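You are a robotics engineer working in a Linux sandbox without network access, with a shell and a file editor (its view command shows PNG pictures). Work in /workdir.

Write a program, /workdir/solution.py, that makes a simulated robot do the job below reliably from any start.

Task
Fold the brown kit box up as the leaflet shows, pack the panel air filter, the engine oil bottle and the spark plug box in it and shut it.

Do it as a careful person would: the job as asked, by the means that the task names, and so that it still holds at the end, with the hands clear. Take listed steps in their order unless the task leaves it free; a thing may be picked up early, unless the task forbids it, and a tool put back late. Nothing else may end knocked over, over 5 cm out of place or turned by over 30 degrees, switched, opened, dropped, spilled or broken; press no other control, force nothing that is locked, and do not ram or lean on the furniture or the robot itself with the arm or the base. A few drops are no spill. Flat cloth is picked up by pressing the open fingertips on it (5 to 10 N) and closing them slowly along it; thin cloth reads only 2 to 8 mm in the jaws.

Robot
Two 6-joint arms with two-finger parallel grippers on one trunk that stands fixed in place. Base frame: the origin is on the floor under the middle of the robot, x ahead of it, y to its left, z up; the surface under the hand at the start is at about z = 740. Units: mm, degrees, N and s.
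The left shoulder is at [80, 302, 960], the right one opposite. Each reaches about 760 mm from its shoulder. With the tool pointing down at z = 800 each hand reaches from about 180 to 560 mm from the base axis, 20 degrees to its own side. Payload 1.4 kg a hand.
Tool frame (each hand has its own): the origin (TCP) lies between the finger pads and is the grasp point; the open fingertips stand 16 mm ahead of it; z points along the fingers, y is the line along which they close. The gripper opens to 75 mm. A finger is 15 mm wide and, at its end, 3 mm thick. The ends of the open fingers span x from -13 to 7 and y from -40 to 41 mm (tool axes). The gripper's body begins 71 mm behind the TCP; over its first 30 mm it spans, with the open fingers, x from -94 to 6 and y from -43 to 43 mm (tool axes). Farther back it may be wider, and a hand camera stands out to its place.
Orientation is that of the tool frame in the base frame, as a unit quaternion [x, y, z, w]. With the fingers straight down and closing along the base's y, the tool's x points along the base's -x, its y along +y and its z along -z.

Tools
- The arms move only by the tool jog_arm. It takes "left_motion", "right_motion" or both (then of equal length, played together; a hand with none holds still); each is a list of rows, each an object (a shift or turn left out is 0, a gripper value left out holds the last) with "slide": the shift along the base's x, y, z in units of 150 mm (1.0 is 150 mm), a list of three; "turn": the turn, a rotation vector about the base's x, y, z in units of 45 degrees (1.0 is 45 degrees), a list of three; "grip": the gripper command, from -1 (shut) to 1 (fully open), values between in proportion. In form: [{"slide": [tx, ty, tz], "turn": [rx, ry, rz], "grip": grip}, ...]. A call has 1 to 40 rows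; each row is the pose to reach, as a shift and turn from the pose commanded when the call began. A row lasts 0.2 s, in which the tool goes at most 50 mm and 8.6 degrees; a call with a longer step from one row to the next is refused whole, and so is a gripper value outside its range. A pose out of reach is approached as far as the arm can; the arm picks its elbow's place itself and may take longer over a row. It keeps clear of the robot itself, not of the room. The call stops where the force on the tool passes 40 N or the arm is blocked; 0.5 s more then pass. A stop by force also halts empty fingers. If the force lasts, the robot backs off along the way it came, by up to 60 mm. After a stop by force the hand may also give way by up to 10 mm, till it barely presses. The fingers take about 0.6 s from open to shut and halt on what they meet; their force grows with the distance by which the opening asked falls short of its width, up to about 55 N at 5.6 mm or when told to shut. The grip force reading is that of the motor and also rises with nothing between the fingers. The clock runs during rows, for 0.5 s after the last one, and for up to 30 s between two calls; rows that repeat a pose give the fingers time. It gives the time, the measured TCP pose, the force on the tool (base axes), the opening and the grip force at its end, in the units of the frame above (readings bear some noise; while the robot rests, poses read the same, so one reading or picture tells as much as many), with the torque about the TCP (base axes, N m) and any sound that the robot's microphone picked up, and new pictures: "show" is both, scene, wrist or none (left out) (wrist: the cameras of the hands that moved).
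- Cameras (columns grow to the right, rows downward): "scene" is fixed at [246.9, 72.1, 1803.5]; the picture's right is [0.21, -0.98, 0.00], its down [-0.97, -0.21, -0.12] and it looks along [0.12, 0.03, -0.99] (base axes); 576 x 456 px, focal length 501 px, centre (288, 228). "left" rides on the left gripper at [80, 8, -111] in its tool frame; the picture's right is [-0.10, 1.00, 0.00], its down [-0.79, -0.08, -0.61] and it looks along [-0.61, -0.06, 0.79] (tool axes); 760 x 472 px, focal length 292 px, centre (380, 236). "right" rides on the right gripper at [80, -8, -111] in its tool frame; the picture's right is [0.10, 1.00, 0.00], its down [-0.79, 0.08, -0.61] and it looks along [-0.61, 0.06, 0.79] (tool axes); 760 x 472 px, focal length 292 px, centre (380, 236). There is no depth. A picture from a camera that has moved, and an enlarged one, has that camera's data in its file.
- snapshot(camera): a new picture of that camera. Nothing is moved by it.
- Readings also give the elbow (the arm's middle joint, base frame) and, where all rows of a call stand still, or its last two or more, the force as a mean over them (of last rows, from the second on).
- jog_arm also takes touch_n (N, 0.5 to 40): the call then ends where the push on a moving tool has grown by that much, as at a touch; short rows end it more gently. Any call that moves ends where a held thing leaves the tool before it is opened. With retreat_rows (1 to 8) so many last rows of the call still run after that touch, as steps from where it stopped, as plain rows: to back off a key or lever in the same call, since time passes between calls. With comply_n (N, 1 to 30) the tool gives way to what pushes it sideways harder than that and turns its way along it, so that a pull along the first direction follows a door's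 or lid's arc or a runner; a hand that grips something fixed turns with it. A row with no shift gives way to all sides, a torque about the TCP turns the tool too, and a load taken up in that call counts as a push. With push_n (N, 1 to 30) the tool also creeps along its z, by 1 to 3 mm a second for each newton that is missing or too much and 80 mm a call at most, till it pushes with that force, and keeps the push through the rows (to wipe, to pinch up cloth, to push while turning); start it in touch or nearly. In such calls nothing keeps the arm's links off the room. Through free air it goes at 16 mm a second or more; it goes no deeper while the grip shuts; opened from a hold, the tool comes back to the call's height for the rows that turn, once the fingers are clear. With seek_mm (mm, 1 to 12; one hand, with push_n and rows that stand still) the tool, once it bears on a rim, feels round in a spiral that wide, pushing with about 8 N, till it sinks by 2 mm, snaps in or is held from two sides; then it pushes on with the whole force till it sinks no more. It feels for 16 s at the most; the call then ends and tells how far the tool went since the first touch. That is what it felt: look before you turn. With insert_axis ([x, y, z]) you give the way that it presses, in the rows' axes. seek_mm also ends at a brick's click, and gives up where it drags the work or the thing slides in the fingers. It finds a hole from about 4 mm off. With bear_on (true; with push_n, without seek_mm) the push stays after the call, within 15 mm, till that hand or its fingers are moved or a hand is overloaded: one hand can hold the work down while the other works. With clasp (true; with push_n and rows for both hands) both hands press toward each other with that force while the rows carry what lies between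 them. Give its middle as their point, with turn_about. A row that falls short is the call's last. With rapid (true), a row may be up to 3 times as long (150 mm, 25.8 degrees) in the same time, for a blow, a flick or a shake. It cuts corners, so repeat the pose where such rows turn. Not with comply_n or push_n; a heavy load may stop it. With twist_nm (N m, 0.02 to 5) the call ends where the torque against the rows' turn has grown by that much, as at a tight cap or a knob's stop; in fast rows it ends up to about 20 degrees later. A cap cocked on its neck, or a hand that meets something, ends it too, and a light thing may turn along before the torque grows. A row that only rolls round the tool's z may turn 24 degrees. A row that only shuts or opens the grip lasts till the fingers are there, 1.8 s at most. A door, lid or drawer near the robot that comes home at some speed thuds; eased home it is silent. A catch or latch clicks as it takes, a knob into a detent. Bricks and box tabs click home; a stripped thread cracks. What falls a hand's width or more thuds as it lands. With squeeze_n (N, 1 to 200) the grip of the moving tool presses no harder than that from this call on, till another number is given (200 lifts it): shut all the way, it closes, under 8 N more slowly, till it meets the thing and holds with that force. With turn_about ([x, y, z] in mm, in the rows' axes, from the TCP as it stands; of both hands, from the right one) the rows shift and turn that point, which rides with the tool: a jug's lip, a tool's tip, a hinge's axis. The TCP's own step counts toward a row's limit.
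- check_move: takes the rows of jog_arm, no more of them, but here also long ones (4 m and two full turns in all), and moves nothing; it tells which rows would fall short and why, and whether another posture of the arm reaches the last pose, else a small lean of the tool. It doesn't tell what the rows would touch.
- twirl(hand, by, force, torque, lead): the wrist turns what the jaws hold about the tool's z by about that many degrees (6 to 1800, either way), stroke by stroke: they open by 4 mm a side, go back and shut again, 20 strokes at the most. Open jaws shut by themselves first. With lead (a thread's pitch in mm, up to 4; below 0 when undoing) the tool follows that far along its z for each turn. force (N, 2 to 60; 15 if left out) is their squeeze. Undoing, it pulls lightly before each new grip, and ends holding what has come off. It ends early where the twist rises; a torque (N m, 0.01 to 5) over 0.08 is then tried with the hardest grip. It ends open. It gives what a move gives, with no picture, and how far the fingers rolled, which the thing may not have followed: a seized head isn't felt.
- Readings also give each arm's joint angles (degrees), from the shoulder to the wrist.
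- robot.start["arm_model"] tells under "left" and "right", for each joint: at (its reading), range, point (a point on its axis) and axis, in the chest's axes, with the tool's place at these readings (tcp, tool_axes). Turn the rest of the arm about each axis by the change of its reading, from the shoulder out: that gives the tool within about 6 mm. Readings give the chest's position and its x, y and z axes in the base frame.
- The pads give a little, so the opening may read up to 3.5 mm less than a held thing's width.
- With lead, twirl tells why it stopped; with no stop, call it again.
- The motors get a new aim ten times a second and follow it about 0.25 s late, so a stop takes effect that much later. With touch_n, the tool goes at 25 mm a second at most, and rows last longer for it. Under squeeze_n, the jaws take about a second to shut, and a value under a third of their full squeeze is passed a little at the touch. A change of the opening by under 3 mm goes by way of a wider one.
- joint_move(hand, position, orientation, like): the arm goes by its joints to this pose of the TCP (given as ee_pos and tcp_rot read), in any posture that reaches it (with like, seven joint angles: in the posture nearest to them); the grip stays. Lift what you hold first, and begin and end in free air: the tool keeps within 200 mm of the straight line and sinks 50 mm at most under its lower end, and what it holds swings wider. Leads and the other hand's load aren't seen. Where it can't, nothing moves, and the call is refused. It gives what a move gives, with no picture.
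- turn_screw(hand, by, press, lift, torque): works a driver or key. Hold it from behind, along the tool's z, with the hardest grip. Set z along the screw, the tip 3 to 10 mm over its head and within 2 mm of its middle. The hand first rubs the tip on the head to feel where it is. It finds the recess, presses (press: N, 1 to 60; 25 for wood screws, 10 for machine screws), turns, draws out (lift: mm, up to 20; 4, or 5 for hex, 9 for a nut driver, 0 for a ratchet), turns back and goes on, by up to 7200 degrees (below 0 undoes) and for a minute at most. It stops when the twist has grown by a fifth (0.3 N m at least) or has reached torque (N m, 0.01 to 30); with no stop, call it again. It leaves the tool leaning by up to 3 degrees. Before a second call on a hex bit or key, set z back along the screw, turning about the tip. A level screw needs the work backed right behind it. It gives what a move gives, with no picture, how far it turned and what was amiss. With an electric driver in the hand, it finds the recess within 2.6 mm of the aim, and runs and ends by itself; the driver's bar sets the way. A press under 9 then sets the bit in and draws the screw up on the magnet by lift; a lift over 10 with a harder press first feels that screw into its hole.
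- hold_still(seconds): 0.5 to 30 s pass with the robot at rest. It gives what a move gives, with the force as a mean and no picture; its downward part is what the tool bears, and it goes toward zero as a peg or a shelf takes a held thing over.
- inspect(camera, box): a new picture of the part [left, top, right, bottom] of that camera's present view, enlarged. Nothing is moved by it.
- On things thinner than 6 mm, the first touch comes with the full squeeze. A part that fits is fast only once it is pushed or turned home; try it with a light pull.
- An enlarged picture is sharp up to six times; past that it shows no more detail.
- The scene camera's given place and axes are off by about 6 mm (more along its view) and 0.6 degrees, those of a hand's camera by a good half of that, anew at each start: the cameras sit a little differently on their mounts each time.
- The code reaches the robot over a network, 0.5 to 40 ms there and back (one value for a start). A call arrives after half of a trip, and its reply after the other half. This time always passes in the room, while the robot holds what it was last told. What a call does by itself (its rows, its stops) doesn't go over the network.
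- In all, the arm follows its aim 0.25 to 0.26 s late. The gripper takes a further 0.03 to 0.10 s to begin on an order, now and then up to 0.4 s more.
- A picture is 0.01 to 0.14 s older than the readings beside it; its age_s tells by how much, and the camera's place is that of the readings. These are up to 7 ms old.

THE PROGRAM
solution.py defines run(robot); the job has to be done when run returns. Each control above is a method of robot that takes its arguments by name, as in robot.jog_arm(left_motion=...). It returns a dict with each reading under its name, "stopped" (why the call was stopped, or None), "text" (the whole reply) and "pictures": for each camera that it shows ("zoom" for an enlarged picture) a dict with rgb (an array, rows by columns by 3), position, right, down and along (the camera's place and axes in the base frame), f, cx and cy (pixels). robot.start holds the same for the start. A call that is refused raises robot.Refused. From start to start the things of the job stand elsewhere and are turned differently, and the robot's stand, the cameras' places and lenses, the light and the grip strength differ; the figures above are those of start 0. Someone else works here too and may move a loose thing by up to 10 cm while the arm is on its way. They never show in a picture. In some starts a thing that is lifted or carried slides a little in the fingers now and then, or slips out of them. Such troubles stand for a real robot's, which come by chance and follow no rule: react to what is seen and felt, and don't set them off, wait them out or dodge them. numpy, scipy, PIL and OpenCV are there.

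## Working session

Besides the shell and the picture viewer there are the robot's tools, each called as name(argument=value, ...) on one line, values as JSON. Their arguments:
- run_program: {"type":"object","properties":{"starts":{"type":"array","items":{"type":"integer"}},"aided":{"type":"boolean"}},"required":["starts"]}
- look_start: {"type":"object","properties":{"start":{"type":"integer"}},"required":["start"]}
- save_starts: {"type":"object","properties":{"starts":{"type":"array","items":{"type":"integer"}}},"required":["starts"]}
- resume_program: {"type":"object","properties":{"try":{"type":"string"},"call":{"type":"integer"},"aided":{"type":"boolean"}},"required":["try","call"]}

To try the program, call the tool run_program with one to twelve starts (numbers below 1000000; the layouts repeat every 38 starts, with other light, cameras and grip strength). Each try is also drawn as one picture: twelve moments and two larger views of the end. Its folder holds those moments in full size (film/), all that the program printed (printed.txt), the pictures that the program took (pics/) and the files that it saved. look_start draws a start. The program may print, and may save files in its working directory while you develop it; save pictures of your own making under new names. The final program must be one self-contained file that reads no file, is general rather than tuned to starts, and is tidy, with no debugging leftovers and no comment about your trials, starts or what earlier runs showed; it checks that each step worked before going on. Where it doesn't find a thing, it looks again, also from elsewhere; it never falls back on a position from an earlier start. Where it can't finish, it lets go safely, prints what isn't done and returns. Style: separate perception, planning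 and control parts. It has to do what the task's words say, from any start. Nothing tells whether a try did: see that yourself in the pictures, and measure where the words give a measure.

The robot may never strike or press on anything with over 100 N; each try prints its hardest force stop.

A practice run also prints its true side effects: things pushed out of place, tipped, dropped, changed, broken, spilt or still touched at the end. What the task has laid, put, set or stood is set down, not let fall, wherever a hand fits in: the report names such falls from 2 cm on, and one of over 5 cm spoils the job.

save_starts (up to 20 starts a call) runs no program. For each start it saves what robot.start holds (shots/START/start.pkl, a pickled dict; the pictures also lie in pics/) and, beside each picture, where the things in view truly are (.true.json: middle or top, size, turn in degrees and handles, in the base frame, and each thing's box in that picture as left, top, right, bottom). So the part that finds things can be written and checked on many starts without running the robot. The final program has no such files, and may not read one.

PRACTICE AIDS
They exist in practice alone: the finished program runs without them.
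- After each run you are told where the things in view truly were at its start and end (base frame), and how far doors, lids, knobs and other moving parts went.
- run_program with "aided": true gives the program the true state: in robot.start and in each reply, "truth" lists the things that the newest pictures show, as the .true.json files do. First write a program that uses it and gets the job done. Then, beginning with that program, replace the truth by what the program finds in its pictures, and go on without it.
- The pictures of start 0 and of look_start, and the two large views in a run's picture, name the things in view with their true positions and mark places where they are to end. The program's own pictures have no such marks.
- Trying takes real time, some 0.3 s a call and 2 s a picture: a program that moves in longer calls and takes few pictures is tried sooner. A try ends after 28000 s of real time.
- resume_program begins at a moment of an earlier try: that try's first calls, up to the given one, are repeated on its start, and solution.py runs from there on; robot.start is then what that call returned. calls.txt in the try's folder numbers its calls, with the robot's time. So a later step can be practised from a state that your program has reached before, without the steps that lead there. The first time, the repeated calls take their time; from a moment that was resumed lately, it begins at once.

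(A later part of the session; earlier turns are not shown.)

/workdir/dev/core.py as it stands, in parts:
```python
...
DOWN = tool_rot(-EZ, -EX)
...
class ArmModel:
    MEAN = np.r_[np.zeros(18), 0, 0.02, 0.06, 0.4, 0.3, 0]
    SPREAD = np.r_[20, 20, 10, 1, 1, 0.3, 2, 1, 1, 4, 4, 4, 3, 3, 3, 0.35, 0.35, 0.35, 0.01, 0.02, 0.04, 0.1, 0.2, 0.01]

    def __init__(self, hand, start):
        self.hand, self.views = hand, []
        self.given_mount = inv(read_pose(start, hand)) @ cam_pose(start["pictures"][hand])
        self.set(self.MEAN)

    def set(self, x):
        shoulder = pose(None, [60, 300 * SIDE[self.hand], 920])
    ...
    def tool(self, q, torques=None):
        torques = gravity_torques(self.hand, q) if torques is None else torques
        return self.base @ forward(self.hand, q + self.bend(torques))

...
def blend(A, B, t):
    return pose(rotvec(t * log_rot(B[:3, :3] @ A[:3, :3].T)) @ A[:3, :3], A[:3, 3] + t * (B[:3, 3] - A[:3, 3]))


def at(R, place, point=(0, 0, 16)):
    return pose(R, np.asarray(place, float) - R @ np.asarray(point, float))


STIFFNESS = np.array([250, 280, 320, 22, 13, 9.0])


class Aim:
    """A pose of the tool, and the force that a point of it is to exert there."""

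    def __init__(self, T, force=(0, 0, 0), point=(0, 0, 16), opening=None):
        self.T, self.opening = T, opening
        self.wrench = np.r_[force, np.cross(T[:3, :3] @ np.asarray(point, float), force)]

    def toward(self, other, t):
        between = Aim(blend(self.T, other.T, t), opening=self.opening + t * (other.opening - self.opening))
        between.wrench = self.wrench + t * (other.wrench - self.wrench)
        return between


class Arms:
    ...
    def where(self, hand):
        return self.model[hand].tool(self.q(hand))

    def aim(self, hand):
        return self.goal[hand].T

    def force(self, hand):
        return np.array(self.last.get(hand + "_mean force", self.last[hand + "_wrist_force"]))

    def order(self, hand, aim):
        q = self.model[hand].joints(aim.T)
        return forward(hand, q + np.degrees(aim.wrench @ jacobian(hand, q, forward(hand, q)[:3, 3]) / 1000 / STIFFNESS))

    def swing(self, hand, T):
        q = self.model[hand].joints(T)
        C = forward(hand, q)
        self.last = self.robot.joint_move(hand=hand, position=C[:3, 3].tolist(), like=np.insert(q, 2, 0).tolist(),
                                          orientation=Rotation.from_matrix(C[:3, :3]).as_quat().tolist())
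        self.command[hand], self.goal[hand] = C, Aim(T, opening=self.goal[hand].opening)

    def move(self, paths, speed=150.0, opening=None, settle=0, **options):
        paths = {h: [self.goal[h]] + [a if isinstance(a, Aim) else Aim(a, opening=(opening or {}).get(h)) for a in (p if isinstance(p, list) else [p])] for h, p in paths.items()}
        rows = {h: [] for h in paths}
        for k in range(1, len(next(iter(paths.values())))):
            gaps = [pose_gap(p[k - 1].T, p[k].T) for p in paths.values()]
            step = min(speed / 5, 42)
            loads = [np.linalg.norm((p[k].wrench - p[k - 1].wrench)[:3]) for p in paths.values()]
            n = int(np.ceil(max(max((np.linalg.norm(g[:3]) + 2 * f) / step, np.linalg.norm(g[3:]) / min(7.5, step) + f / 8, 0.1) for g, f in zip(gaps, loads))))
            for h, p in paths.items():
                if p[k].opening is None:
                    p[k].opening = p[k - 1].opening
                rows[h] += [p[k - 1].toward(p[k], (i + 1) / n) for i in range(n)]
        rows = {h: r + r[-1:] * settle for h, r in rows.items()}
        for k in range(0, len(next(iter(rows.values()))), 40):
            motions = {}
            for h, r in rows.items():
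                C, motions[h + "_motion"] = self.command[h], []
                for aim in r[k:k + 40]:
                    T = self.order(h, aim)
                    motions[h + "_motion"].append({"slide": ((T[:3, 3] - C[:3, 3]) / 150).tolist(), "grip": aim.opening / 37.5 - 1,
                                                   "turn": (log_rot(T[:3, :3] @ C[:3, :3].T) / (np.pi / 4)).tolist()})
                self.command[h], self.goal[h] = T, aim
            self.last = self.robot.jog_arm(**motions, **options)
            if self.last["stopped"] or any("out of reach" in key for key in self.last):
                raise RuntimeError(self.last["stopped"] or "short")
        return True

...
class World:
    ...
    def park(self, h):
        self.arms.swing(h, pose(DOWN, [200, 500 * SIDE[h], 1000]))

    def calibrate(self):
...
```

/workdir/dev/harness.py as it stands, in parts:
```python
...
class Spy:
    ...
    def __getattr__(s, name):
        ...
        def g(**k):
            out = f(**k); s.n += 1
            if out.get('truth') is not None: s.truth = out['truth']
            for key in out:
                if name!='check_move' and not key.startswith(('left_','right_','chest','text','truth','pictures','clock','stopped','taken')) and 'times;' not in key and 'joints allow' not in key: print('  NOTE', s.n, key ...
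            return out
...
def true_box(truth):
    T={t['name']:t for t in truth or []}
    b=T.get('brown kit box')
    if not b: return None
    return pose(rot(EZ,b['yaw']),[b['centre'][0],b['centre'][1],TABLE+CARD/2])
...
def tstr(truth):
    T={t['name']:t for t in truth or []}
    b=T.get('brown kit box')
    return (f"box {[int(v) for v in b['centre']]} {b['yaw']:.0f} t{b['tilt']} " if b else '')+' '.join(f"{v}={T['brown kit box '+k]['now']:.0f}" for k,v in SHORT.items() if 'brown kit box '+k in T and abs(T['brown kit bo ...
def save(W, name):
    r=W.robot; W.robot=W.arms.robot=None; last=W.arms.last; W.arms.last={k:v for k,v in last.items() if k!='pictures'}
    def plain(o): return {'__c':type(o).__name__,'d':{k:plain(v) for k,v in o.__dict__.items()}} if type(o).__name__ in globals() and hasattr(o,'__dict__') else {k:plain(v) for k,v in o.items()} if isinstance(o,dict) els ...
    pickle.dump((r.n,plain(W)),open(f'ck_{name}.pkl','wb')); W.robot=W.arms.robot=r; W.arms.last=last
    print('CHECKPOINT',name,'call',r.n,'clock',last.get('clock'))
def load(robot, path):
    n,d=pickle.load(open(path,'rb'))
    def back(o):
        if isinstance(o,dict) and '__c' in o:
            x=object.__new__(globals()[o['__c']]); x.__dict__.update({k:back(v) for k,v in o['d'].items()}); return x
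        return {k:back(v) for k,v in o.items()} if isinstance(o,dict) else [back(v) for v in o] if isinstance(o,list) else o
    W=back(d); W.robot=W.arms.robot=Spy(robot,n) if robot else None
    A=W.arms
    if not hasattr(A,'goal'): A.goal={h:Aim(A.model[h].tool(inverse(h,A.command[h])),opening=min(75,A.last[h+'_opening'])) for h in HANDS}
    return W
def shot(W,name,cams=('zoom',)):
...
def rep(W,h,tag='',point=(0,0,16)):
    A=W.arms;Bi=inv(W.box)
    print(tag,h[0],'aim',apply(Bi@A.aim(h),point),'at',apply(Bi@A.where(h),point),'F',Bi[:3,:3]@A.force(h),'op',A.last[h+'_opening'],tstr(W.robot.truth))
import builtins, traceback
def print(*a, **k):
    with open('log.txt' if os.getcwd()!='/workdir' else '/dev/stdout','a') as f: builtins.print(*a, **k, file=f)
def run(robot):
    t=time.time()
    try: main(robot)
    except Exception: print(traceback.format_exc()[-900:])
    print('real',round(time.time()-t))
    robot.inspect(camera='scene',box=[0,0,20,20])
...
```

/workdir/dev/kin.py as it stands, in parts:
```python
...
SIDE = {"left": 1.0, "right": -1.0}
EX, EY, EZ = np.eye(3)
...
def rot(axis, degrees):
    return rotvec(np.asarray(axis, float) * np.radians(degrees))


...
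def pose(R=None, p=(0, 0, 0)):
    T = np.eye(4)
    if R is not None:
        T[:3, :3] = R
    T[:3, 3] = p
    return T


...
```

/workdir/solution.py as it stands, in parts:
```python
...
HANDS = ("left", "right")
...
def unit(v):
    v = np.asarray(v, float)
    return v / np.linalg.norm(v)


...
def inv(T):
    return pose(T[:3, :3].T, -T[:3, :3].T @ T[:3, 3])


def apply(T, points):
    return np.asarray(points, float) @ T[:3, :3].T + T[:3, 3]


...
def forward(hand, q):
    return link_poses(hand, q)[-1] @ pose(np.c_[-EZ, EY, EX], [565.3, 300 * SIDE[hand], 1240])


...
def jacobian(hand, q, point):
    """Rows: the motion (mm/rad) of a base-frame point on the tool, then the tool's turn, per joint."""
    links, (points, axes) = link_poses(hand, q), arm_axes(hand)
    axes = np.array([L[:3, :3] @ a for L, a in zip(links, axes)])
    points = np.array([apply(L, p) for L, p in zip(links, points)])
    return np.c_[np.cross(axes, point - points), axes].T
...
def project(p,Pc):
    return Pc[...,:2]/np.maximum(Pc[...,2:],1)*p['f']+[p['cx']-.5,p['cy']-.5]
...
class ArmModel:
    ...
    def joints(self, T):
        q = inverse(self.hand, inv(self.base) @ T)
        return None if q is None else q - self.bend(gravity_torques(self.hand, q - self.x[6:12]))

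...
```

resume_program(try="019_start5", call=34)

```text
start 5: the program ran to its end; ended at 121 s after 54 calls; force stops 1, the hardest at 46 N; side effects: none; picture: runs/029_start5/film.png
truly, at the start (base frame, mm): brown kit box middle [447.0, 116.0, 741.0], turned -91.0 degrees; panel air filter middle [707.0, 382.0, 750.0], turned 102.0 degrees; brown kit box inside top [451.0, 116.0, 743.0], turned -91.0 degrees; engine oil bottle middle [606.0, -219.0, 752.0], turned -38.0 degrees; spark plug box middle [587.0, 332.0, 752.0], turned -159.0 degrees; brown kit box right front ear middle [357.0, 2.0, 741.0], turned to -0.0 degrees (shut 90.0, open 0.0); brown kit box right inner wall middle [442.0, -70.0, 741.0], turned to 0.0 degrees (shut 90.0, open 0.0); brown kit box right wall top middle [443.0, -38.0, 741.0], turned to 0.0 degrees (shut 90.0, open 0.0); brown kit box right outer wall middle [444.0, -6.0, 741.0], turned to -0.0 degrees (shut 90.0, open 0.0); brown kit box front wall middle [359.0, 118.0, 741.0], turned to -0.0 degrees (shut 90.0, open 0.0); brown kit box right back ear middle [531.0, -2.0, 741.0], turned to 0.0 degrees (shut 90.0, open 0.0); brown kit box left front ear middle [363.0, 234.0, 741.0], turned to -0.0 degrees (shut 90.0, open 0.0); brown kit box back wall middle [535.0, 114.0, 741.0], turned to -0.0 degrees (shut 90.0, open 0.0); brown kit box left inner wall middle [451.0, 303.0, 741.0], turned to 0.0 degrees (shut 90.0, open 0.0); brown kit box left outer wall middle [449.0, 239.0, 741.0], turned to -0.0 degrees (shut 90.0, open 0.0); brown kit box right lid wing middle [620.0, 9.0, 741.0], turned to 0.0 degrees (shut 90.0, open 0.0)
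truly, at the end (base frame, mm): brown kit box middle [447.0, 116.0, 741.0], turned -91.0 degrees; panel air filter middle [707.0, 382.0, 750.0], turned 102.0 degrees; brown kit box inside top [451.0, 116.0, 743.0], turned -91.0 degrees; engine oil bottle middle [606.0, -219.0, 752.0], turned -38.0 degrees; spark plug box middle [587.0, 332.0, 752.0], turned -159.0 degrees; brown kit box left front ear middle [363.0, 234.0, 741.0], turned to -0.0 degrees (shut 90.0, open 0.0); brown kit box left inner wall middle [451.0, 303.0, 741.0], turned to 0.0 degrees (shut 90.0, open 0.0); brown kit box left wall top middle [450.0, 271.0, 741.0], turned to 0.0 degrees (shut 90.0, open 0.0); brown kit box left outer wall middle [449.0, 239.0, 741.0], turned to -0.0 degrees (shut 90.0, open 0.0)
truly, parts that move: brown kit box right front ear turns from 90 (shut) to 0 (open) degrees: -0 at the start, -0 to -0 on the way, -0 at the end; brown kit box right inner wall turns from 90 (shut) to 0 (open) degrees: 0 at the start, 0 to 0 on the way, 0 at the end; brown kit box right wall top turns from 90 (shut) to 0 (open) degrees: 0 at the start, 0 to 0 on the way, 0 at the end; brown kit box right outer wall turns from 90 (shut) to 0 (open) degrees: -0 at the start, -0 to -0 on the way, -0 at the end; brown kit box front wall turns from 90 (shut) to 0 (open) degrees: -0 at the start, -0 to -0 on the way, -0 at the end; brown kit box right back ear turns from 90 (shut) to 0 (open) degrees: 0 at the start, 0 to 0 on the way, 0 at the end; brown kit box left front ear turns from 90 (shut) to 0 (open) degrees: -0 at the start, -0 to -0 on the way, -0 at the end; brown kit box back wall turns from 90 (shut) to 0 (open) degrees: -0 at the start, -0 to -0 on the way, -0 at the end
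```

```bash
cd /workdir; ./lg | tr -s ' '
```

```text
runs/029_start5
l (0, 0, 0) [-0.2 -0.3 1.4] cam [-1. -0.3 13.4] model [-0.3 0.4 13.8] 24 0.04
l (0, 0, 0) [ 0.7 -0.3 -2.1] cam [-0.9 0.1 10.6] model [ 0.4 0.6 10.8] 22 0.06
l (0, 0, 0) [0.1 0.2 2.1] cam [-1.7 1. 10.5] model [-0.7 0.2 10.8] 32 0.09
 NOTE 56 stops so far 1, the hardest at 46 N
stopped in row 4 (left hand): the force on the tool passed its limit at 46 N (the readings are from after the stop); the commanded pose is now the measured one
 NOTE 57 stops so far 1, the hardest at 46 N
 NOTE 58 stops so far 1, the hardest at 46 N
 NOTE 59 stops so far 1, the hardest at 46 N
 NOTE 60 stops so far 1, the hardest at 46 N
 NOTE 61 stops so far 1, the hardest at 46 N
r (0, 0, 0) [-0.3 0.3 1.2] cam [-0.7 -1.6 13.8] model [-0.6 -0.5 13.9] 111 0.1
 NOTE 62 stops so far 1, the hardest at 46 N
r (0, 0, -6) [-4.1 -3.4 12.3] cam [-7.9 -6.1 -1. ] model [-7.8 -4.4 -1.6] 48 0.09
 NOTE 63 stops so far 1, the hardest at 46 N
r (0, 0, -12) [-3.3 -2. 20. ] cam [-7.5 -6.2 -1. ] model [-8.5 -4.9 -2.7] 76 0.09
 NOTE 64 stops so far 1, the hardest at 46 N
r (0, 0, -22) [-3.2 -2.1 28. ] cam [-7.5 -6.2 -0.7] model [-11.5 -5.9 -6.3] 75 0.14
 NOTE 65 stops so far 1, the hardest at 46 N
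r (8, 0, -20) [-11.7 -2.5 29.4] cam [-7.5 -6.1 -1.1] model [-6.9 -7.9 -4. ] 74 0.09
 NOTE 66 stops so far 1, the hardest at 46 N
r (0, 0, -20) [-3.3 -2.8 27.9] cam [-7.6 -6.1 -1.2] model [-10.6 -5.8 -5.5] 73 0.12
 NOTE 67 right hand out of reach, approached as far as the arm can row 1 (row 1: the arm would meet the robot's body; short by 5.0 mm and 1.0 degrees)
 NOTE 67 stops so far 1, the hardest at 46 N
short
 NOTE 68 stops so far 1, the hardest at 46 N
 NOTE 69 stops so far 1, the hardest at 46 N
 NOTE 70 stops so far 1, the hardest at 46 N
 NOTE 71 stops so far 1, the hardest at 46 N
 NOTE 72 stops so far 1, the hardest at 46 N
r (0, 0, 0) [-0.1 0.1 1.8] cam [ 0.1 -0.5 13.2] model [ 0.3 -0.6 13.5] 83 0.05
 NOTE 73 stops so far 1, the hardest at 46 N
r (0, 0, -6) [-2.8 -2.8 8.4] cam [-4.5 -5.7 -2.4] model [-5.2 -5.7 -2.8] 68 0.08
 NOTE 74 stops so far 1, the hardest at 46 N
r (0, 0, -12) [-1.7 -4.9 17.3] cam [-4.8 -5.3 -2.7] model [-6.2 -6.2 -4.3] 66 0.08
 NOTE 75 stops so far 1, the hardest at 46 N
r (0, 0, -22) [-1.2 -5.8 28. ] cam [-4.3 -4.6 -3.1] model [-8. -7.1 -5.9] 68 0.09
 NOTE 76 stops so far 1, the hardest at 46 N
r (8, 0, -20) [-6.6 -5. 24.6] cam [-4.6 -5.6 -2.6] model [-4.2 -9.1 -5.2] 71 0.09
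 NOTE 77 stops so far 1, the hardest at 46 N
r (0, 0, -20) [-1.5 -5.6 24.9] cam [-4.7 -5.1 -2.7] model [-7.3 -6.6 -5.2] 68 0.08
 NOTE 78 stops so far 1, the hardest at 46 N
r (-8, 0, -20) [ 4.2 -7.3 23. ] cam [-4.2 -5.7 -2.5] model [-12.8 -6.8 -6.2] 68 0.09
 NOTE 79 stops so far 1, the hardest at 46 N
r (0, 0, -20) [-1. -5.1 21.7] cam [-4.7 -5.2 -2.7] model [-7.2 -6.7 -5. ] 72 0.08
 NOTE 80 stops so far 1, the hardest at 46 N
r (0, 8, -20) [ -0.6 -10.8 19.4] cam [-4.6 -5. -2.8] model [-7.1 -4.9 -4. ] 70 0.09
 NOTE 81 stops so far 1, the hardest at 46 N
r (0, 0, -20) [-0.9 -6.7 27.9] cam [-4.6 -5.5 -2.7] model [-7.8 -6.6 -5.3] 69 0.08
 NOTE 82 stops so far 1, the hardest at 46 N
r (0, -8, -20) [-1.2 -1.3 25.9] cam [-4.5 -5.3 -2.7] model [-10. -9.2 -7. ] 67 0.08
 NOTE 83 stops so far 1, the hardest at 46 N
r (0, 0, -12) [-0.6 -7.5 16.8] cam [-4.8 -5.5 -2.4] model [-6.5 -5.6 -4. ] 70 0.1
 NOTE 84 stops so far 1, the hardest at 46 N
r (0, 0, -6) [-1.2 -7.3 12.6] cam [-4. -4.6 -3.1] model [-5.8 -5.3 -3.2] 68 0.1
 NOTE 85 stops so far 1, the hardest at 46 N
r (0, 0, 0) [-0. -0.1 -1.8] cam [-0.1 -0.8 9.9] model [-0.8 -0.2 11.1] 78 0.07
 NOTE 86 stops so far 1, the hardest at 46 N
 NOTE 87 stops so far 1, the hardest at 46 N
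real 107
```

```bash
cd /workdir; sed -i "s/'stopped','taken'))/'stopped','taken','stops so'))/" dev/harness.py; ls runs/019_start5/pics | head -40 | tr '\n' ' '; python3 - <<'E'
import cv2,glob,numpy as np,json
I=[]
for r in ('019_start5','013_start20','007_start26'):
    for h in ('left','right'):
        f=sorted(glob.glob(f'runs/{r}/pics/*{h}.png'))[1];im=cv2.imread(f);j=json.load(open(f[:-3]+'json'));print(f,im.shape,{k:j[k] for k in j if k in('f','cx','cy')})
        I.append(cv2.resize(im[170:400,170:590],None,fx=1.6,fy=1.6,interpolation=cv2.INTER_CUBIC))
cv2.imwrite('tmp/a.png',np.vstack([np.hstack(I[k:k+2]) for k in (0,2,4)]))
E
```

```text
000_left.json 000_left.png 000_right.json 000_right.png 000_scene.json 000_scene.png 003_scene.json 003_scene.png 004_zoom.json 004_zoom.png 006_left.json 006_left.png 008_left.json 008_left.png 011_left.json 011_left.png 013_left.json 013_left.png 015_left.json 015_left.png 018_left.json 018_left.png 020_left.json 020_left.png 024_right.json 024_right.png 026_right.json 026_right.png 029_right.json 029_right.png 031_right.json 031_right.png 033_right.json 033_right.png 036_right.json 036_right.png 038_right.json 038_right.png 041_scene.json 041_scene.png runs/019_start5/pics/006_left.png (472, 760, 3) {'f': 292.4, 'cx': 380.0, 'cy': 236.0}
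runs/019_start5/pics/024_right.png (472, 760, 3) {'f': 292.4, 'cx': 380.0, 'cy': 236.0}
runs/013_start20/pics/006_left.png (472, 760, 3) {'f': 292.4, 'cx': 380.0, 'cy': 236.0}
runs/013_start20/pics/024_right.png (472, 760, 3) {'f': 292.4, 'cx': 380.0, 'cy': 236.0}
runs/007_start26/pics/006_left.png (472, 760, 3) {'f': 292.4, 'cx': 380.0, 'cy': 236.0}
runs/007_start26/pics/024_right.png (472, 760, 3) {'f': 292.4, 'cx': 380.0, 'cy': 236.0}
```

View /workdir/tmp/a.png

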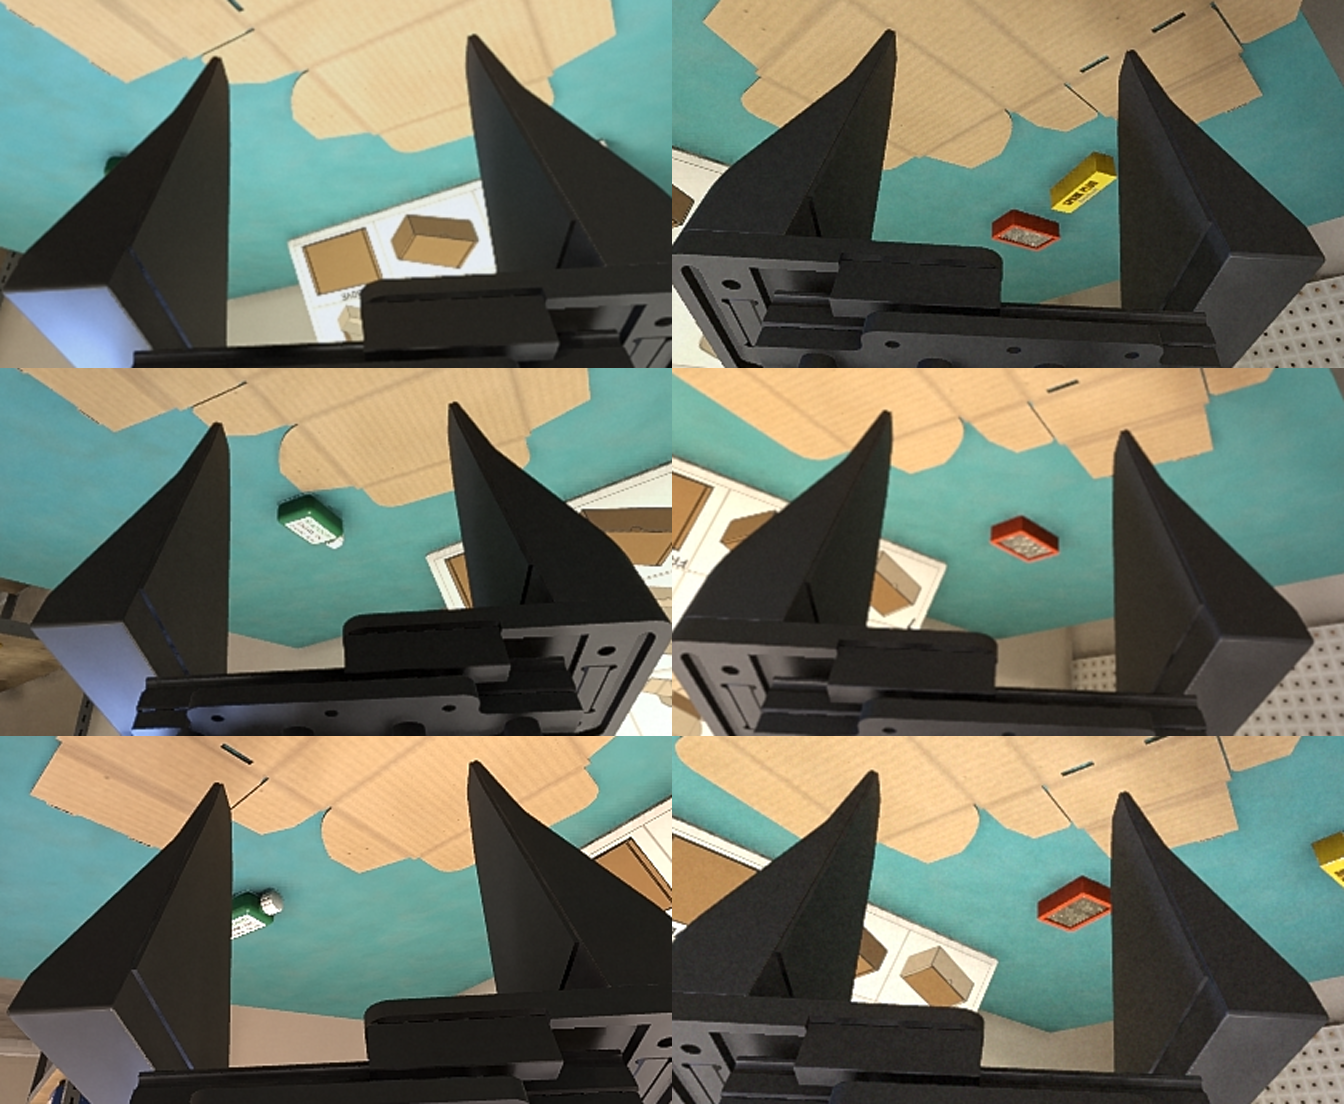

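```bash
cd /workdir; cat > tmp/tip.py <<'E'
import sys;sys.path.insert(0,'.')
from solution import *
import glob,json
np.set_printoptions(precision=2)
def tip_pixels(pics,mount,lens):
    im=np.max([cv2.GaussianBlur(p.max(2).astype('f4'),(0,0),.5) for p in pics],0)
    out=[]
    for s in (1,-1):
        u=project(lens,apply(inv(mount),[6,38.5*s,16]));d=unit(u-project(lens,apply(inv(mount),[-6,41*s,0])))
        x0,y0=(u-30).astype(int);w=cv2.resize(im[y0:y0+60,x0:x0+60],None,fx=8,fy=8,interpolation=cv2.INTER_LINEAR)
        m=(w<(np.percentile(w,3)+np.percentile(w,70))/2).astype('u1');n,lab,st,_=cv2.connectedComponentsWithStats(m);y,x=np.nonzero(lab==1+st[1:,4].argmax())
        P=(np.c_[x,y]+.5)/8-.5+[x0,y0];t=P@d;k=t>t.max()-1.5;c=P[k].mean(0);out.append(c+d*(t.max()-c@d))
    return np.array(out)
for r in ('019_start5','013_start20','007_start26'):
    W=load(None,f'runs/{r}/ck_cal.pkl')
    for h in HANDS:
        F=sorted(glob.glob(f'runs/{r}/pics/*{h}.png'))[1:8];lens=json.load(open(F[0][:-3]+'json'));m=W.arms.model[h]
        uv=tip_pixels([cv2.imread(f) for f in F],m.mount,lens)
        T=np.array([[6,38.5,16],[6,-38.5,16]])
        o=least_squares(lambda x:(project(lens,apply(inv(m.mount),T+x))-uv).ravel(),np.zeros(3))
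        print(r,h,'fitted',m.x[12:18],'tip offset in tool',o.x,o.fun)
D=pickle.load(open('runs/029_start5/k.pkl','rb'));W=load(None,'runs/019_start5/ck_cal.pkl')
X=[];Y=[];Z=[];Fw=[]
for h,qc,q,F,M,Fa,Tc,Tm in D:
    J=jacobian(h,q,forward(h,q)[:3,3]);X.append(J.T@np.r_[F/1000,M]);Y.append(q-qc);Z.append(W.arms.model[h].joints(Tc)-q)
X,Y,Z=map(np.array,(X,Y,Z))
for j in range(6):
    A=np.c_[X[:,j],np.ones(len(X))];c=np.linalg.lstsq(A,Y[:,j],rcond=None)[0];d=np.linalg.lstsq(A,Z[:,j],rcond=None)[0]
    print(j+1,'motor',c,np.std(A@c-Y[:,j]).round(2),'hidden',d,np.std(A@d-Z[:,j]).round(2),'torque std',X[:,j].std().round(2))
for x,y,z in list(zip(X,Y,Z))[3:]: print(x,y,z)
E
python3 tmp/tip.py
```

```text
019_start5 left fitted [-1.62  1.44  3.83  0.13 -0.29 -0.13] tip offset in tool [ 1.01 -0.05 -2.98] [-0.   -0.04  0.    0.05]
019_start5 right fitted [-1.91  4.11 -5.84 -0.2  -0.22 -0.08] tip offset in tool [ 0.86 -0.18 -3.6 ] [ 0.   -0.04 -0.    0.04]
013_start20 left fitted [  0.55   3.55 -10.65   0.15  -0.24  -0.21] tip offset in tool [ 1.27 -0.23 -3.86] [ 0.01  0.15 -0.01 -0.16]
013_start20 right fitted [-1.09 -0.91 -7.37 -0.07  0.16  0.16] tip offset in tool [ 1.19  0.11 -2.85] [ 0.   -0.03 -0.    0.03]
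007_start26 left fitted [-3.38  2.89  2.2  -0.27 -0.03  0.15] tip offset in tool [ 1.26  0.36 -3.65] [-0.03 -0.35  0.03  0.36]
007_start26 right fitted [ 2.54 -0.13 -1.5  -0.12  0.13 -0.01] tip offset in tool [ 1.3  -0.14 -3.55] [ 0.   -0.04 -0.    0.04]
1 motor [ 0.17 -0.  ] 0.12 hidden [ 0.09 -0.27] 0.39 torque std 1.13
2 motor [ 0.15 -0.07] 0.21 hidden [0.04 0.05] 0.32 torque std 3.27
3 motor [ 0.11 -0.07] 0.19 hidden [0.1  0.31] 0.39 torque std 1.63
4 motor [3.57 0.16] 0.53 hidden [ 0.1  -0.44] 0.35 torque std 0.51
5 motor [ 4.45 -0.27] 0.59 hidden [ 0.34 -0.39] 0.68 torque std 0.79
6 motor [4.84 0.13] 0.28 hidden [ 0.45 -0.1 ] 0.12 torque std 0.24
[ 0.1  -0.4  -0.27 -0.07  0.    0.04] [-0.07 -0.36 -0.18  0.79 -0.16  0.  ] [-0.16 -0.23  0.55 -0.6  -0.17 -0.3 ]
[ 0.04 -3.26 -0.5   0.37  0.24 -0.1 ] [ 0.21 -0.69 -0.17  0.74  0.51  0.05] [-0.18 -0.44  0.76 -0.7  -0.   -0.08]
[ 0.26 -6.16 -2.81 -0.44  0.37 -0.1 ] [ 0.07 -1.1  -0.13 -1.    1.07 -0.03] [-0.15 -0.47  0.4  -0.3   0.17 -0.19]
[ 0.21 -8.93 -4.54 -0.99  0.58 -0.1 ] [ 0.18 -1.41 -0.34 -3.36  2.25 -0.13] [-0.17 -0.99  0.28 -0.32  0.64 -0.11]
[ 2.14 -8.19 -2.19  0.37 -0.24 -0.03] [ 0.19 -1.17 -0.21  0.94 -1.59  0.28] [ 0.18 -0.73  0.52 -0.48 -0.21 -0.13]
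[ 0.05 -8.75 -4.26 -0.86  0.64 -0.11] [ 0.02 -1.42 -0.14 -3.16  1.79 -0.31] [-0.12 -0.81  0.35 -0.4   0.52  0.01]
[ 0.06 -0.62 -0.39 -0.13 -0.11  0.02] [ 0.05 -0.43  0.03  0.36  0.35 -0.05] [-0.01  0.07  0.01 -0.05 -0.1   0.04]
[-0.19 -2.05 -0.05  0.26 -0.57  0.13] [-0.07 -0.61 -0.13  0.66 -1.29  0.25] [-0.23  0.08 -0.07 -0.06 -0.38 -0.03]
[-0.96 -4.91 -1.71 -0.22 -0.9   0.24] [-0.14 -0.8  -0.24 -0.77 -3.45  1.18] [-0.24 -0.03 -0.05 -0.28 -0.59  0.14]
[-1.34 -8.39 -3.71 -0.86 -1.64  0.51] [-0.19 -1.26 -0.62 -2.63 -6.98  2.56] [-0.27 -0.   -0.24 -0.67 -0.81  0.23]
[ 0.11 -6.32 -1.1   0.39 -1.98  0.5 ] [ 0.   -0.94 -0.38  2.47 -9.44  2.5 ] [-0.01 -0.07 -0.02 -0.35 -1.19  0.15]
[-1.28 -7.39 -3.1  -0.67 -1.45  0.49] [-0.27 -1.12 -0.63 -2.25 -6.52  2.38] [-0.28 -0.11 -0.08 -0.47 -0.69  0.12]
[-2.99 -7.66 -4.61 -1.5  -0.59  0.3 ] [-0.51 -1.44 -0.87 -5.95 -3.07  1.99] [-0.67  0.01 -0.72 -0.55 -0.59 -0.25]
[-1.18 -6.55 -2.86 -0.7  -1.32  0.38] [-0.29 -1.19 -0.48 -2.52 -6.6   2.06] [-0.32 -0.04 -0.04 -0.59 -0.75  0.24]
[-2.86 -5.37 -1.54 -0.13 -0.38  0.05] [-0.69 -1.13 -0.13 -0.86 -2.33  0.39] [-0.45  0.09 -0.19 -0.21 -0.58 -0.04]
[-1.64 -8.3  -3.58 -0.76 -1.55  0.49] [-0.4  -0.96 -0.74 -2.12 -6.92  2.08] [-0.39 -0.11 -0.08 -0.54 -0.73  0.14]
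[-0.04 -8.06 -4.09 -1.1  -2.17  0.7 ] [  0.17  -1.22  -0.66  -3.8  -10.81   4.02] [-0.25 -0.08 -0.44 -0.79 -1.01  0.12]
[-1.93 -4.76 -1.62 -0.24 -0.58  0.13] [-0.1  -0.84 -0.11 -1.06 -3.67  0.96] [-0.48  0.03 -0.07 -0.23 -0.8   0.06]
[-1.74 -3.29 -0.62  0.11 -0.26 -0.01] [-0.28 -0.4   0.1   0.07 -1.99  0.13] [-0.24  0.32 -0.29 -0.19 -0.51  0.01]
[-0.    0.63  0.42  0.15  0.09 -0.05] [ 0.15  0.03  0.05  0.06  0.26 -0.09] [-0.28  0.41 -0.14 -0.14 -0.37 -0.1 ]
```

```bash
cd /workdir; python3 - <<'E'
s=open('dev/core.py').read()
s=s.replace("STIFFNESS = np.array([250, 280, 320, 22, 13, 9.0])","""MOTOR_GIVE = np.array([0.17, 0.15, 0.11, 3.4, 4.3, 4.8])
LINK_GIVE = np.array([0.12, 0.03, 0.10, 0.35, 0.4, 0.45])""")
s=s.replace("np.degrees(aim.wrench @ jacobian(hand, q, forward(hand, q)[:3, 3]) / 1000 / STIFFNESS))","joint_torques(hand, q, aim.wrench) * (MOTOR_GIVE + LINK_GIVE))")
s=s.replace("class Aim:","""def joint_torques(hand, q, wrench):
    return wrench @ jacobian(hand, q, forward(hand, q)[:3, 3]) / 1000


class Aim:""")
s=s.replace("""        return self.model[hand].tool(self.q(hand))
""","""        q = self.q(hand)
        felt = np.r_[self.force(hand), np.multiply(self.last[hand + "_ft_torque"], 1000)]
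        felt *= max(0, 1 - 2 / (np.linalg.norm(felt[:3]) + 1e-6))
        return self.model[hand].tool(q + joint_torques(hand, q, felt) * LINK_GIVE)
""")
s=s.replace("""            motions = {}
            for h, r in rows.items():
                C, motions""","""            motions, ends = {}, {}
            for h, r in rows.items():
                C, motions""").replace("""                self.command[h], self.goal[h] = T, aim
            self.last = self.robot.jog_arm(**motions, **options)
""","""                ends[h] = T, aim
            self.last = self.robot.jog_arm(**motions, **options)
            for h in ends:
                self.command[h], self.goal[h] = ends[h]
""")
s=s.replace("4, 4, 4, 3, 3, 3, 0.35","4, 4, 4, 4, 4, 6, 0.35")
open('dev/core.py','w').write(s)
s=open('dev/harness.py').read()
s=s.replace("            out = f(**k); s.n += 1","            if s.__dict__.get('W') and name in('jog_arm','joint_move'): save(s.W,'auto')\n            out = f(**k); s.n += 1")
s=s.replace("pickle.dump((r.n,plain(W)),open(f'ck_{name}.pkl','wb'))","pickle.dump((r.n,plain(W)),open(f'ck_{name}.pkl','ab'))").replace("    print('CHECKPOINT'","    if name!='auto': print('CHECKPOINT'")
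s=s.replace("""def load(robot, path):
    n,d=pickle.load(open(path,'rb'))""","""def load(robot, path, call=None):
    if call: path=f'/workdir/runs/{path}/ck_auto.pkl'
    f=open(path,'rb');n,d=pickle.load(f)
    while call and n<call: n,d=pickle.load(f)
    n=call or n""").replace("    A=W.arms\n    if not hasattr","    A=W.arms\n    if robot: W.robot.W=W;Spy.W0=W\n    if not hasattr")
s=s.replace("    print('real',","    if getattr(Spy,'W0',None): save(Spy.W0,'auto');print('last call',Spy.W0.robot.n)\n    print('real',")
s=s.replace("print(tag,h[0],'aim'","print(W.robot.n,tag,h[0],'aim'")
s=s.replace("builtins.print(*a, **k, file=f)","builtins.print(re.sub(r'\\[ ','[',re.sub(' +',' ',' '.join(map(str,a)))), file=f)").replace("import builtins, traceback","import builtins, traceback, re")
open('dev/harness.py','w').write(s)
E
cat > dev/e13.py <<'E'
def drag(W,G,press=6):
    A=W.arms;B=W.box
    R={h:rot(EZ,-35*SIDE[h])@rot(EY,-14)@DOWN for h in HANDS};pt=(5,0,16)
    spot=lambda h,B,z=0:apply(B,[-130*SIDE[h],0,z])
    P=lambda h,B,z:at(R[h],spot(h,B,z),pt)
    def path(h):
        ts=np.linspace(0,1,5)
        F=lambda t:unit(spot(h,blend(B,G,t+.01))-spot(h,blend(B,G,t)))*(.55*press+.7)-EZ*press
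        return [P(h,B,20),P(h,B,0),Aim(P(h,B,1),-EZ*press,pt)]+[Aim(P(h,blend(B,G,t),1),F(t),pt) for t in ts]+[Aim(P(h,G,1),F(1),pt)]*2+[Aim(P(h,G,1),-EZ*press,pt),P(h,G,1),P(h,G,20)]
    A.move({h:path(h) for h in HANDS},speed=50,opening={h:0 for h in HANDS})
    W.box=true_box(W.robot.truth);print('drag',tstr(W.robot.truth))
def main(robot):
    robot=Spy(robot);W=World(robot);A=W.arms;robot.W=Spy.W0=W
    W.calibrate();save(W,'cal')
    robot.snapshot(camera='scene')
    for h in HANDS: A.swing(h,at(rot(EZ,-35*SIDE[h])@rot(EY,-20)@DOWN,apply(W.box,[-130*SIDE[h],0,80])))
    for k in range(3): drag(W,pose(rot(EZ,-90),[380,0,741.4]))
    for h in HANDS: W.park(h)
    print([t for t in robot.truth if t['name']=='brown kit box'])
E
./mk dev/e13.py
```

```text
(no output)
```

run_program(starts=[26], aided=true)

```text
start 26: the program ran to its end; ended at 63 s after 43 calls; force stops 0; side effects: none; picture: runs/030_start26/film.png
truly, at the start (base frame, mm): brown kit box middle [351.0, -29.0, 741.0], turned -103.0 degrees; panel air filter middle [518.0, 199.0, 750.0], turned 10.0 degrees; brown kit box inside top [355.0, -29.0, 743.0], turned -103.0 degrees; engine oil bottle middle [455.0, -308.0, 752.0], turned 67.0 degrees; spark plug box middle [294.0, 295.0, 752.0], turned -84.0 degrees; brown kit box right outer wall middle [324.0, -148.0, 741.0], turned to -0.0 degrees (shut 90.0, open 0.0); brown kit box right wall top middle [317.0, -180.0, 741.0], turned to 0.0 degrees (shut 90.0, open 0.0); brown kit box right front ear middle [241.0, -123.0, 741.0], turned to -0.0 degrees (shut 90.0, open 0.0); brown kit box right inner wall middle [310.0, -211.0, 741.0], turned to 0.0 degrees (shut 90.0, open 0.0); brown kit box right back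 ear middle [410.0, -161.0, 741.0], turned to 0.0 degrees (shut 90.0, open 0.0); brown kit box front wall middle [265.0, -10.0, 741.0], turned to 0.0 degrees (shut 90.0, open 0.0); brown kit box back wall middle [437.0, -48.0, 741.0], turned to -0.0 degrees (shut 90.0, open 0.0); brown kit box left front ear middle [292.0, 104.0, 741.0], turned to -0.0 degrees (shut 90.0, open 0.0); brown kit box right lid wing middle [500.0, -168.0, 741.0], turned to 0.0 degrees (shut 90.0, open 0.0); brown kit box lid middle [521.0, -67.0, 741.0], turned to -0.0 degrees (shut 90.0, open 0.0); brown kit box left outer wall middle [378.0, 91.0, 741.0], turned to -0.0 degrees (shut 90.0, open 0.0)
truly, at the end (base frame, mm): brown kit box middle [350.0, 2.0, 742.0], turned -103.0 degrees; panel air filter middle [518.0, 199.0, 750.0], turned 10.0 degrees; brown kit box inside top [354.0, 1.0, 743.0], turned -103.0 degrees; engine oil bottle middle [455.0, -308.0, 752.0], turned 67.0 degrees; spark plug box middle [294.0, 295.0, 752.0], turned -84.0 degrees; brown kit box right inner wall middle [309.0, -180.0, 742.0], turned to -0.0 degrees (shut 90.0, open 0.0)
truly, parts that move: brown kit box right outer wall turns from 90 (shut) to 0 (open) degrees: -0 at the start, -0 to -0 on the way, -0 at the end; brown kit box right wall top turns from 90 (shut) to 0 (open) degrees: 0 at the start, 0 to 0.1 on the way, 0.1 at the end; brown kit box right front ear turns from 90 (shut) to 0 (open) degrees: -0 at the start, -0 to -0 on the way, 0 at the end; brown kit box right inner wall turns from 90 (shut) to 0 (open) degrees: 0 at the start, 0 to 0 on the way, -0 at the end; brown kit box right back ear turns from 90 (shut) to 0 (open) degrees: 0 at the start, 0 to 0 on the way, -0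 at the end; brown kit box front wall turns from 90 (shut) to 0 (open) degrees: 0 at the start, 0 to 0 on the way, 0 at the end; brown kit box back wall turns from 90 (shut) to 0 (open) degrees: -0 at the start, -0 to -0 on the way, 0 at the end; brown kit box left front ear turns from 90 (shut) to 0 (open) degrees: -0 at the start, -0 to -0 on the way, 0 at the end
```

```bash
cd /workdir; ./lg
```

```text
runs/030_start26
blank 0.93347317 [356.9 -34.4 741.4] -102.73058963872604 237 [7. 1.2 2.9 0. -0.3 0.1]
left [1.7 1.7 0.6 0.6 0.5 1.5] [2.6 -1.1 -1.8 0.1 -0.4 -0. 1.2 0.3 -0.7 0.1 2. -4.3 -3.6 2.7 2.2 -0.3 -0. 0.1]
right [1. 1. 0.6 0.9 0.9 0.7] [-3. 4. -0.9 -0.1 -0.9 -0. -0.4 0.4 -0.1 -0.9 0.4 -1.4 2.9 0.1 -1.7 -0.1 0.1 0. ]
CHECKPOINT cal call 34 clock 38.6
drag box [351, -1, 741] -103 t0 
drag box [351, 4, 742] -103 t0 
drag box [350, 2, 742] -103 t0 
[{'name': 'brown kit box', 'centre': [350.0, 2.0, 742.0], 'size': [186.0, 118.0, 3.0], 'yaw': -103.0, 'tilt': 0, 'foot_top_z': [740.0, 743.0]}]
last call 42
real 94
```

```bash
cd /workdir; ls; ls dev runs; wc -l dev/*.py; cat mk lg
```

```text
dev
lg
mk
pics
runs
shots
solution.py
start0
tmp
dev:
box.py
core.py
e1.py
e10.py
e11.py
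e12.py
e13.py
e2.py
e3.py
e4.py
e5.py
e6.py
e7.py
e8.py
e9.py
e_cal.py
flat.py
geom.py
harness.py
kin.py

runs:
002_start1
004_start5
005_start5
006_start17
006_start26
007_start26
008_start26
009_start26
010_start26
011_start26
012_start26
013_start20
014_start20
015_start20
016_start20
017_start20
018_start5
019_start5
020_start5
021_start5
022_start5
023_start5
024_start5
025_start5
026_start5
027_start5
028_start5
029_start5
030_start26
   39 dev/box.py
  260 dev/core.py
   16 dev/e1.py
   25 dev/e10.py
   23 dev/e11.py
   17 dev/e12.py
   19 dev/e13.py
   20 dev/e2.py
   10 dev/e3.py
   32 dev/e4.py
   19 dev/e5.py
   15 dev/e6.py
   31 dev/e7.py
   25 dev/e8.py
   23 dev/e9.py
   29 dev/e_cal.py
   48 dev/flat.py
   82 dev/geom.py
   79 dev/harness.py
  116 dev/kin.py
  928 total
#!/bin/bash
cd /workdir; cat dev/kin.py dev/flat.py dev/box.py dev/core.py dev/geom.py dev/harness.py "$@" > solution.py; python3 -c "import solution"
#!/bin/bash
cd /workdir; rm -f tmp/a.png; d=${1:-$(ls -d runs/* | tail -1)}; echo $d; cut -c1-260 $d/log.txt | tail -${N:-70}
python3 - <<E
import glob,cv2,numpy as np
F=sorted(glob.glob('$d/s_*.png'))[-12:]
if F:
    I=[cv2.putText(cv2.imread(f),f.split('/s_')[1][:-4],(5,20),0,.7,(0,255,255),2) for f in F];w=max(i.shape[1] for i in I)
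    I=[np.pad(i,((0,0),(0,w-i.shape[1]),(0,0))) for i in I];n=3 if w<700 else 1 if len(I)<4 else 2
    n=min(n,len(I));I+=[I[0]*0]*(-len(I)%n);M=np.vstack([np.hstack(I[k:k+n]) for k in range(0,len(I),n)])
    s=min(1,1300/M.shape[1],1000/M.shape[0]);cv2.imwrite('tmp/a.png',cv2.resize(M,None,fx=s,fy=s,interpolation=cv2.INTER_AREA))
E
```

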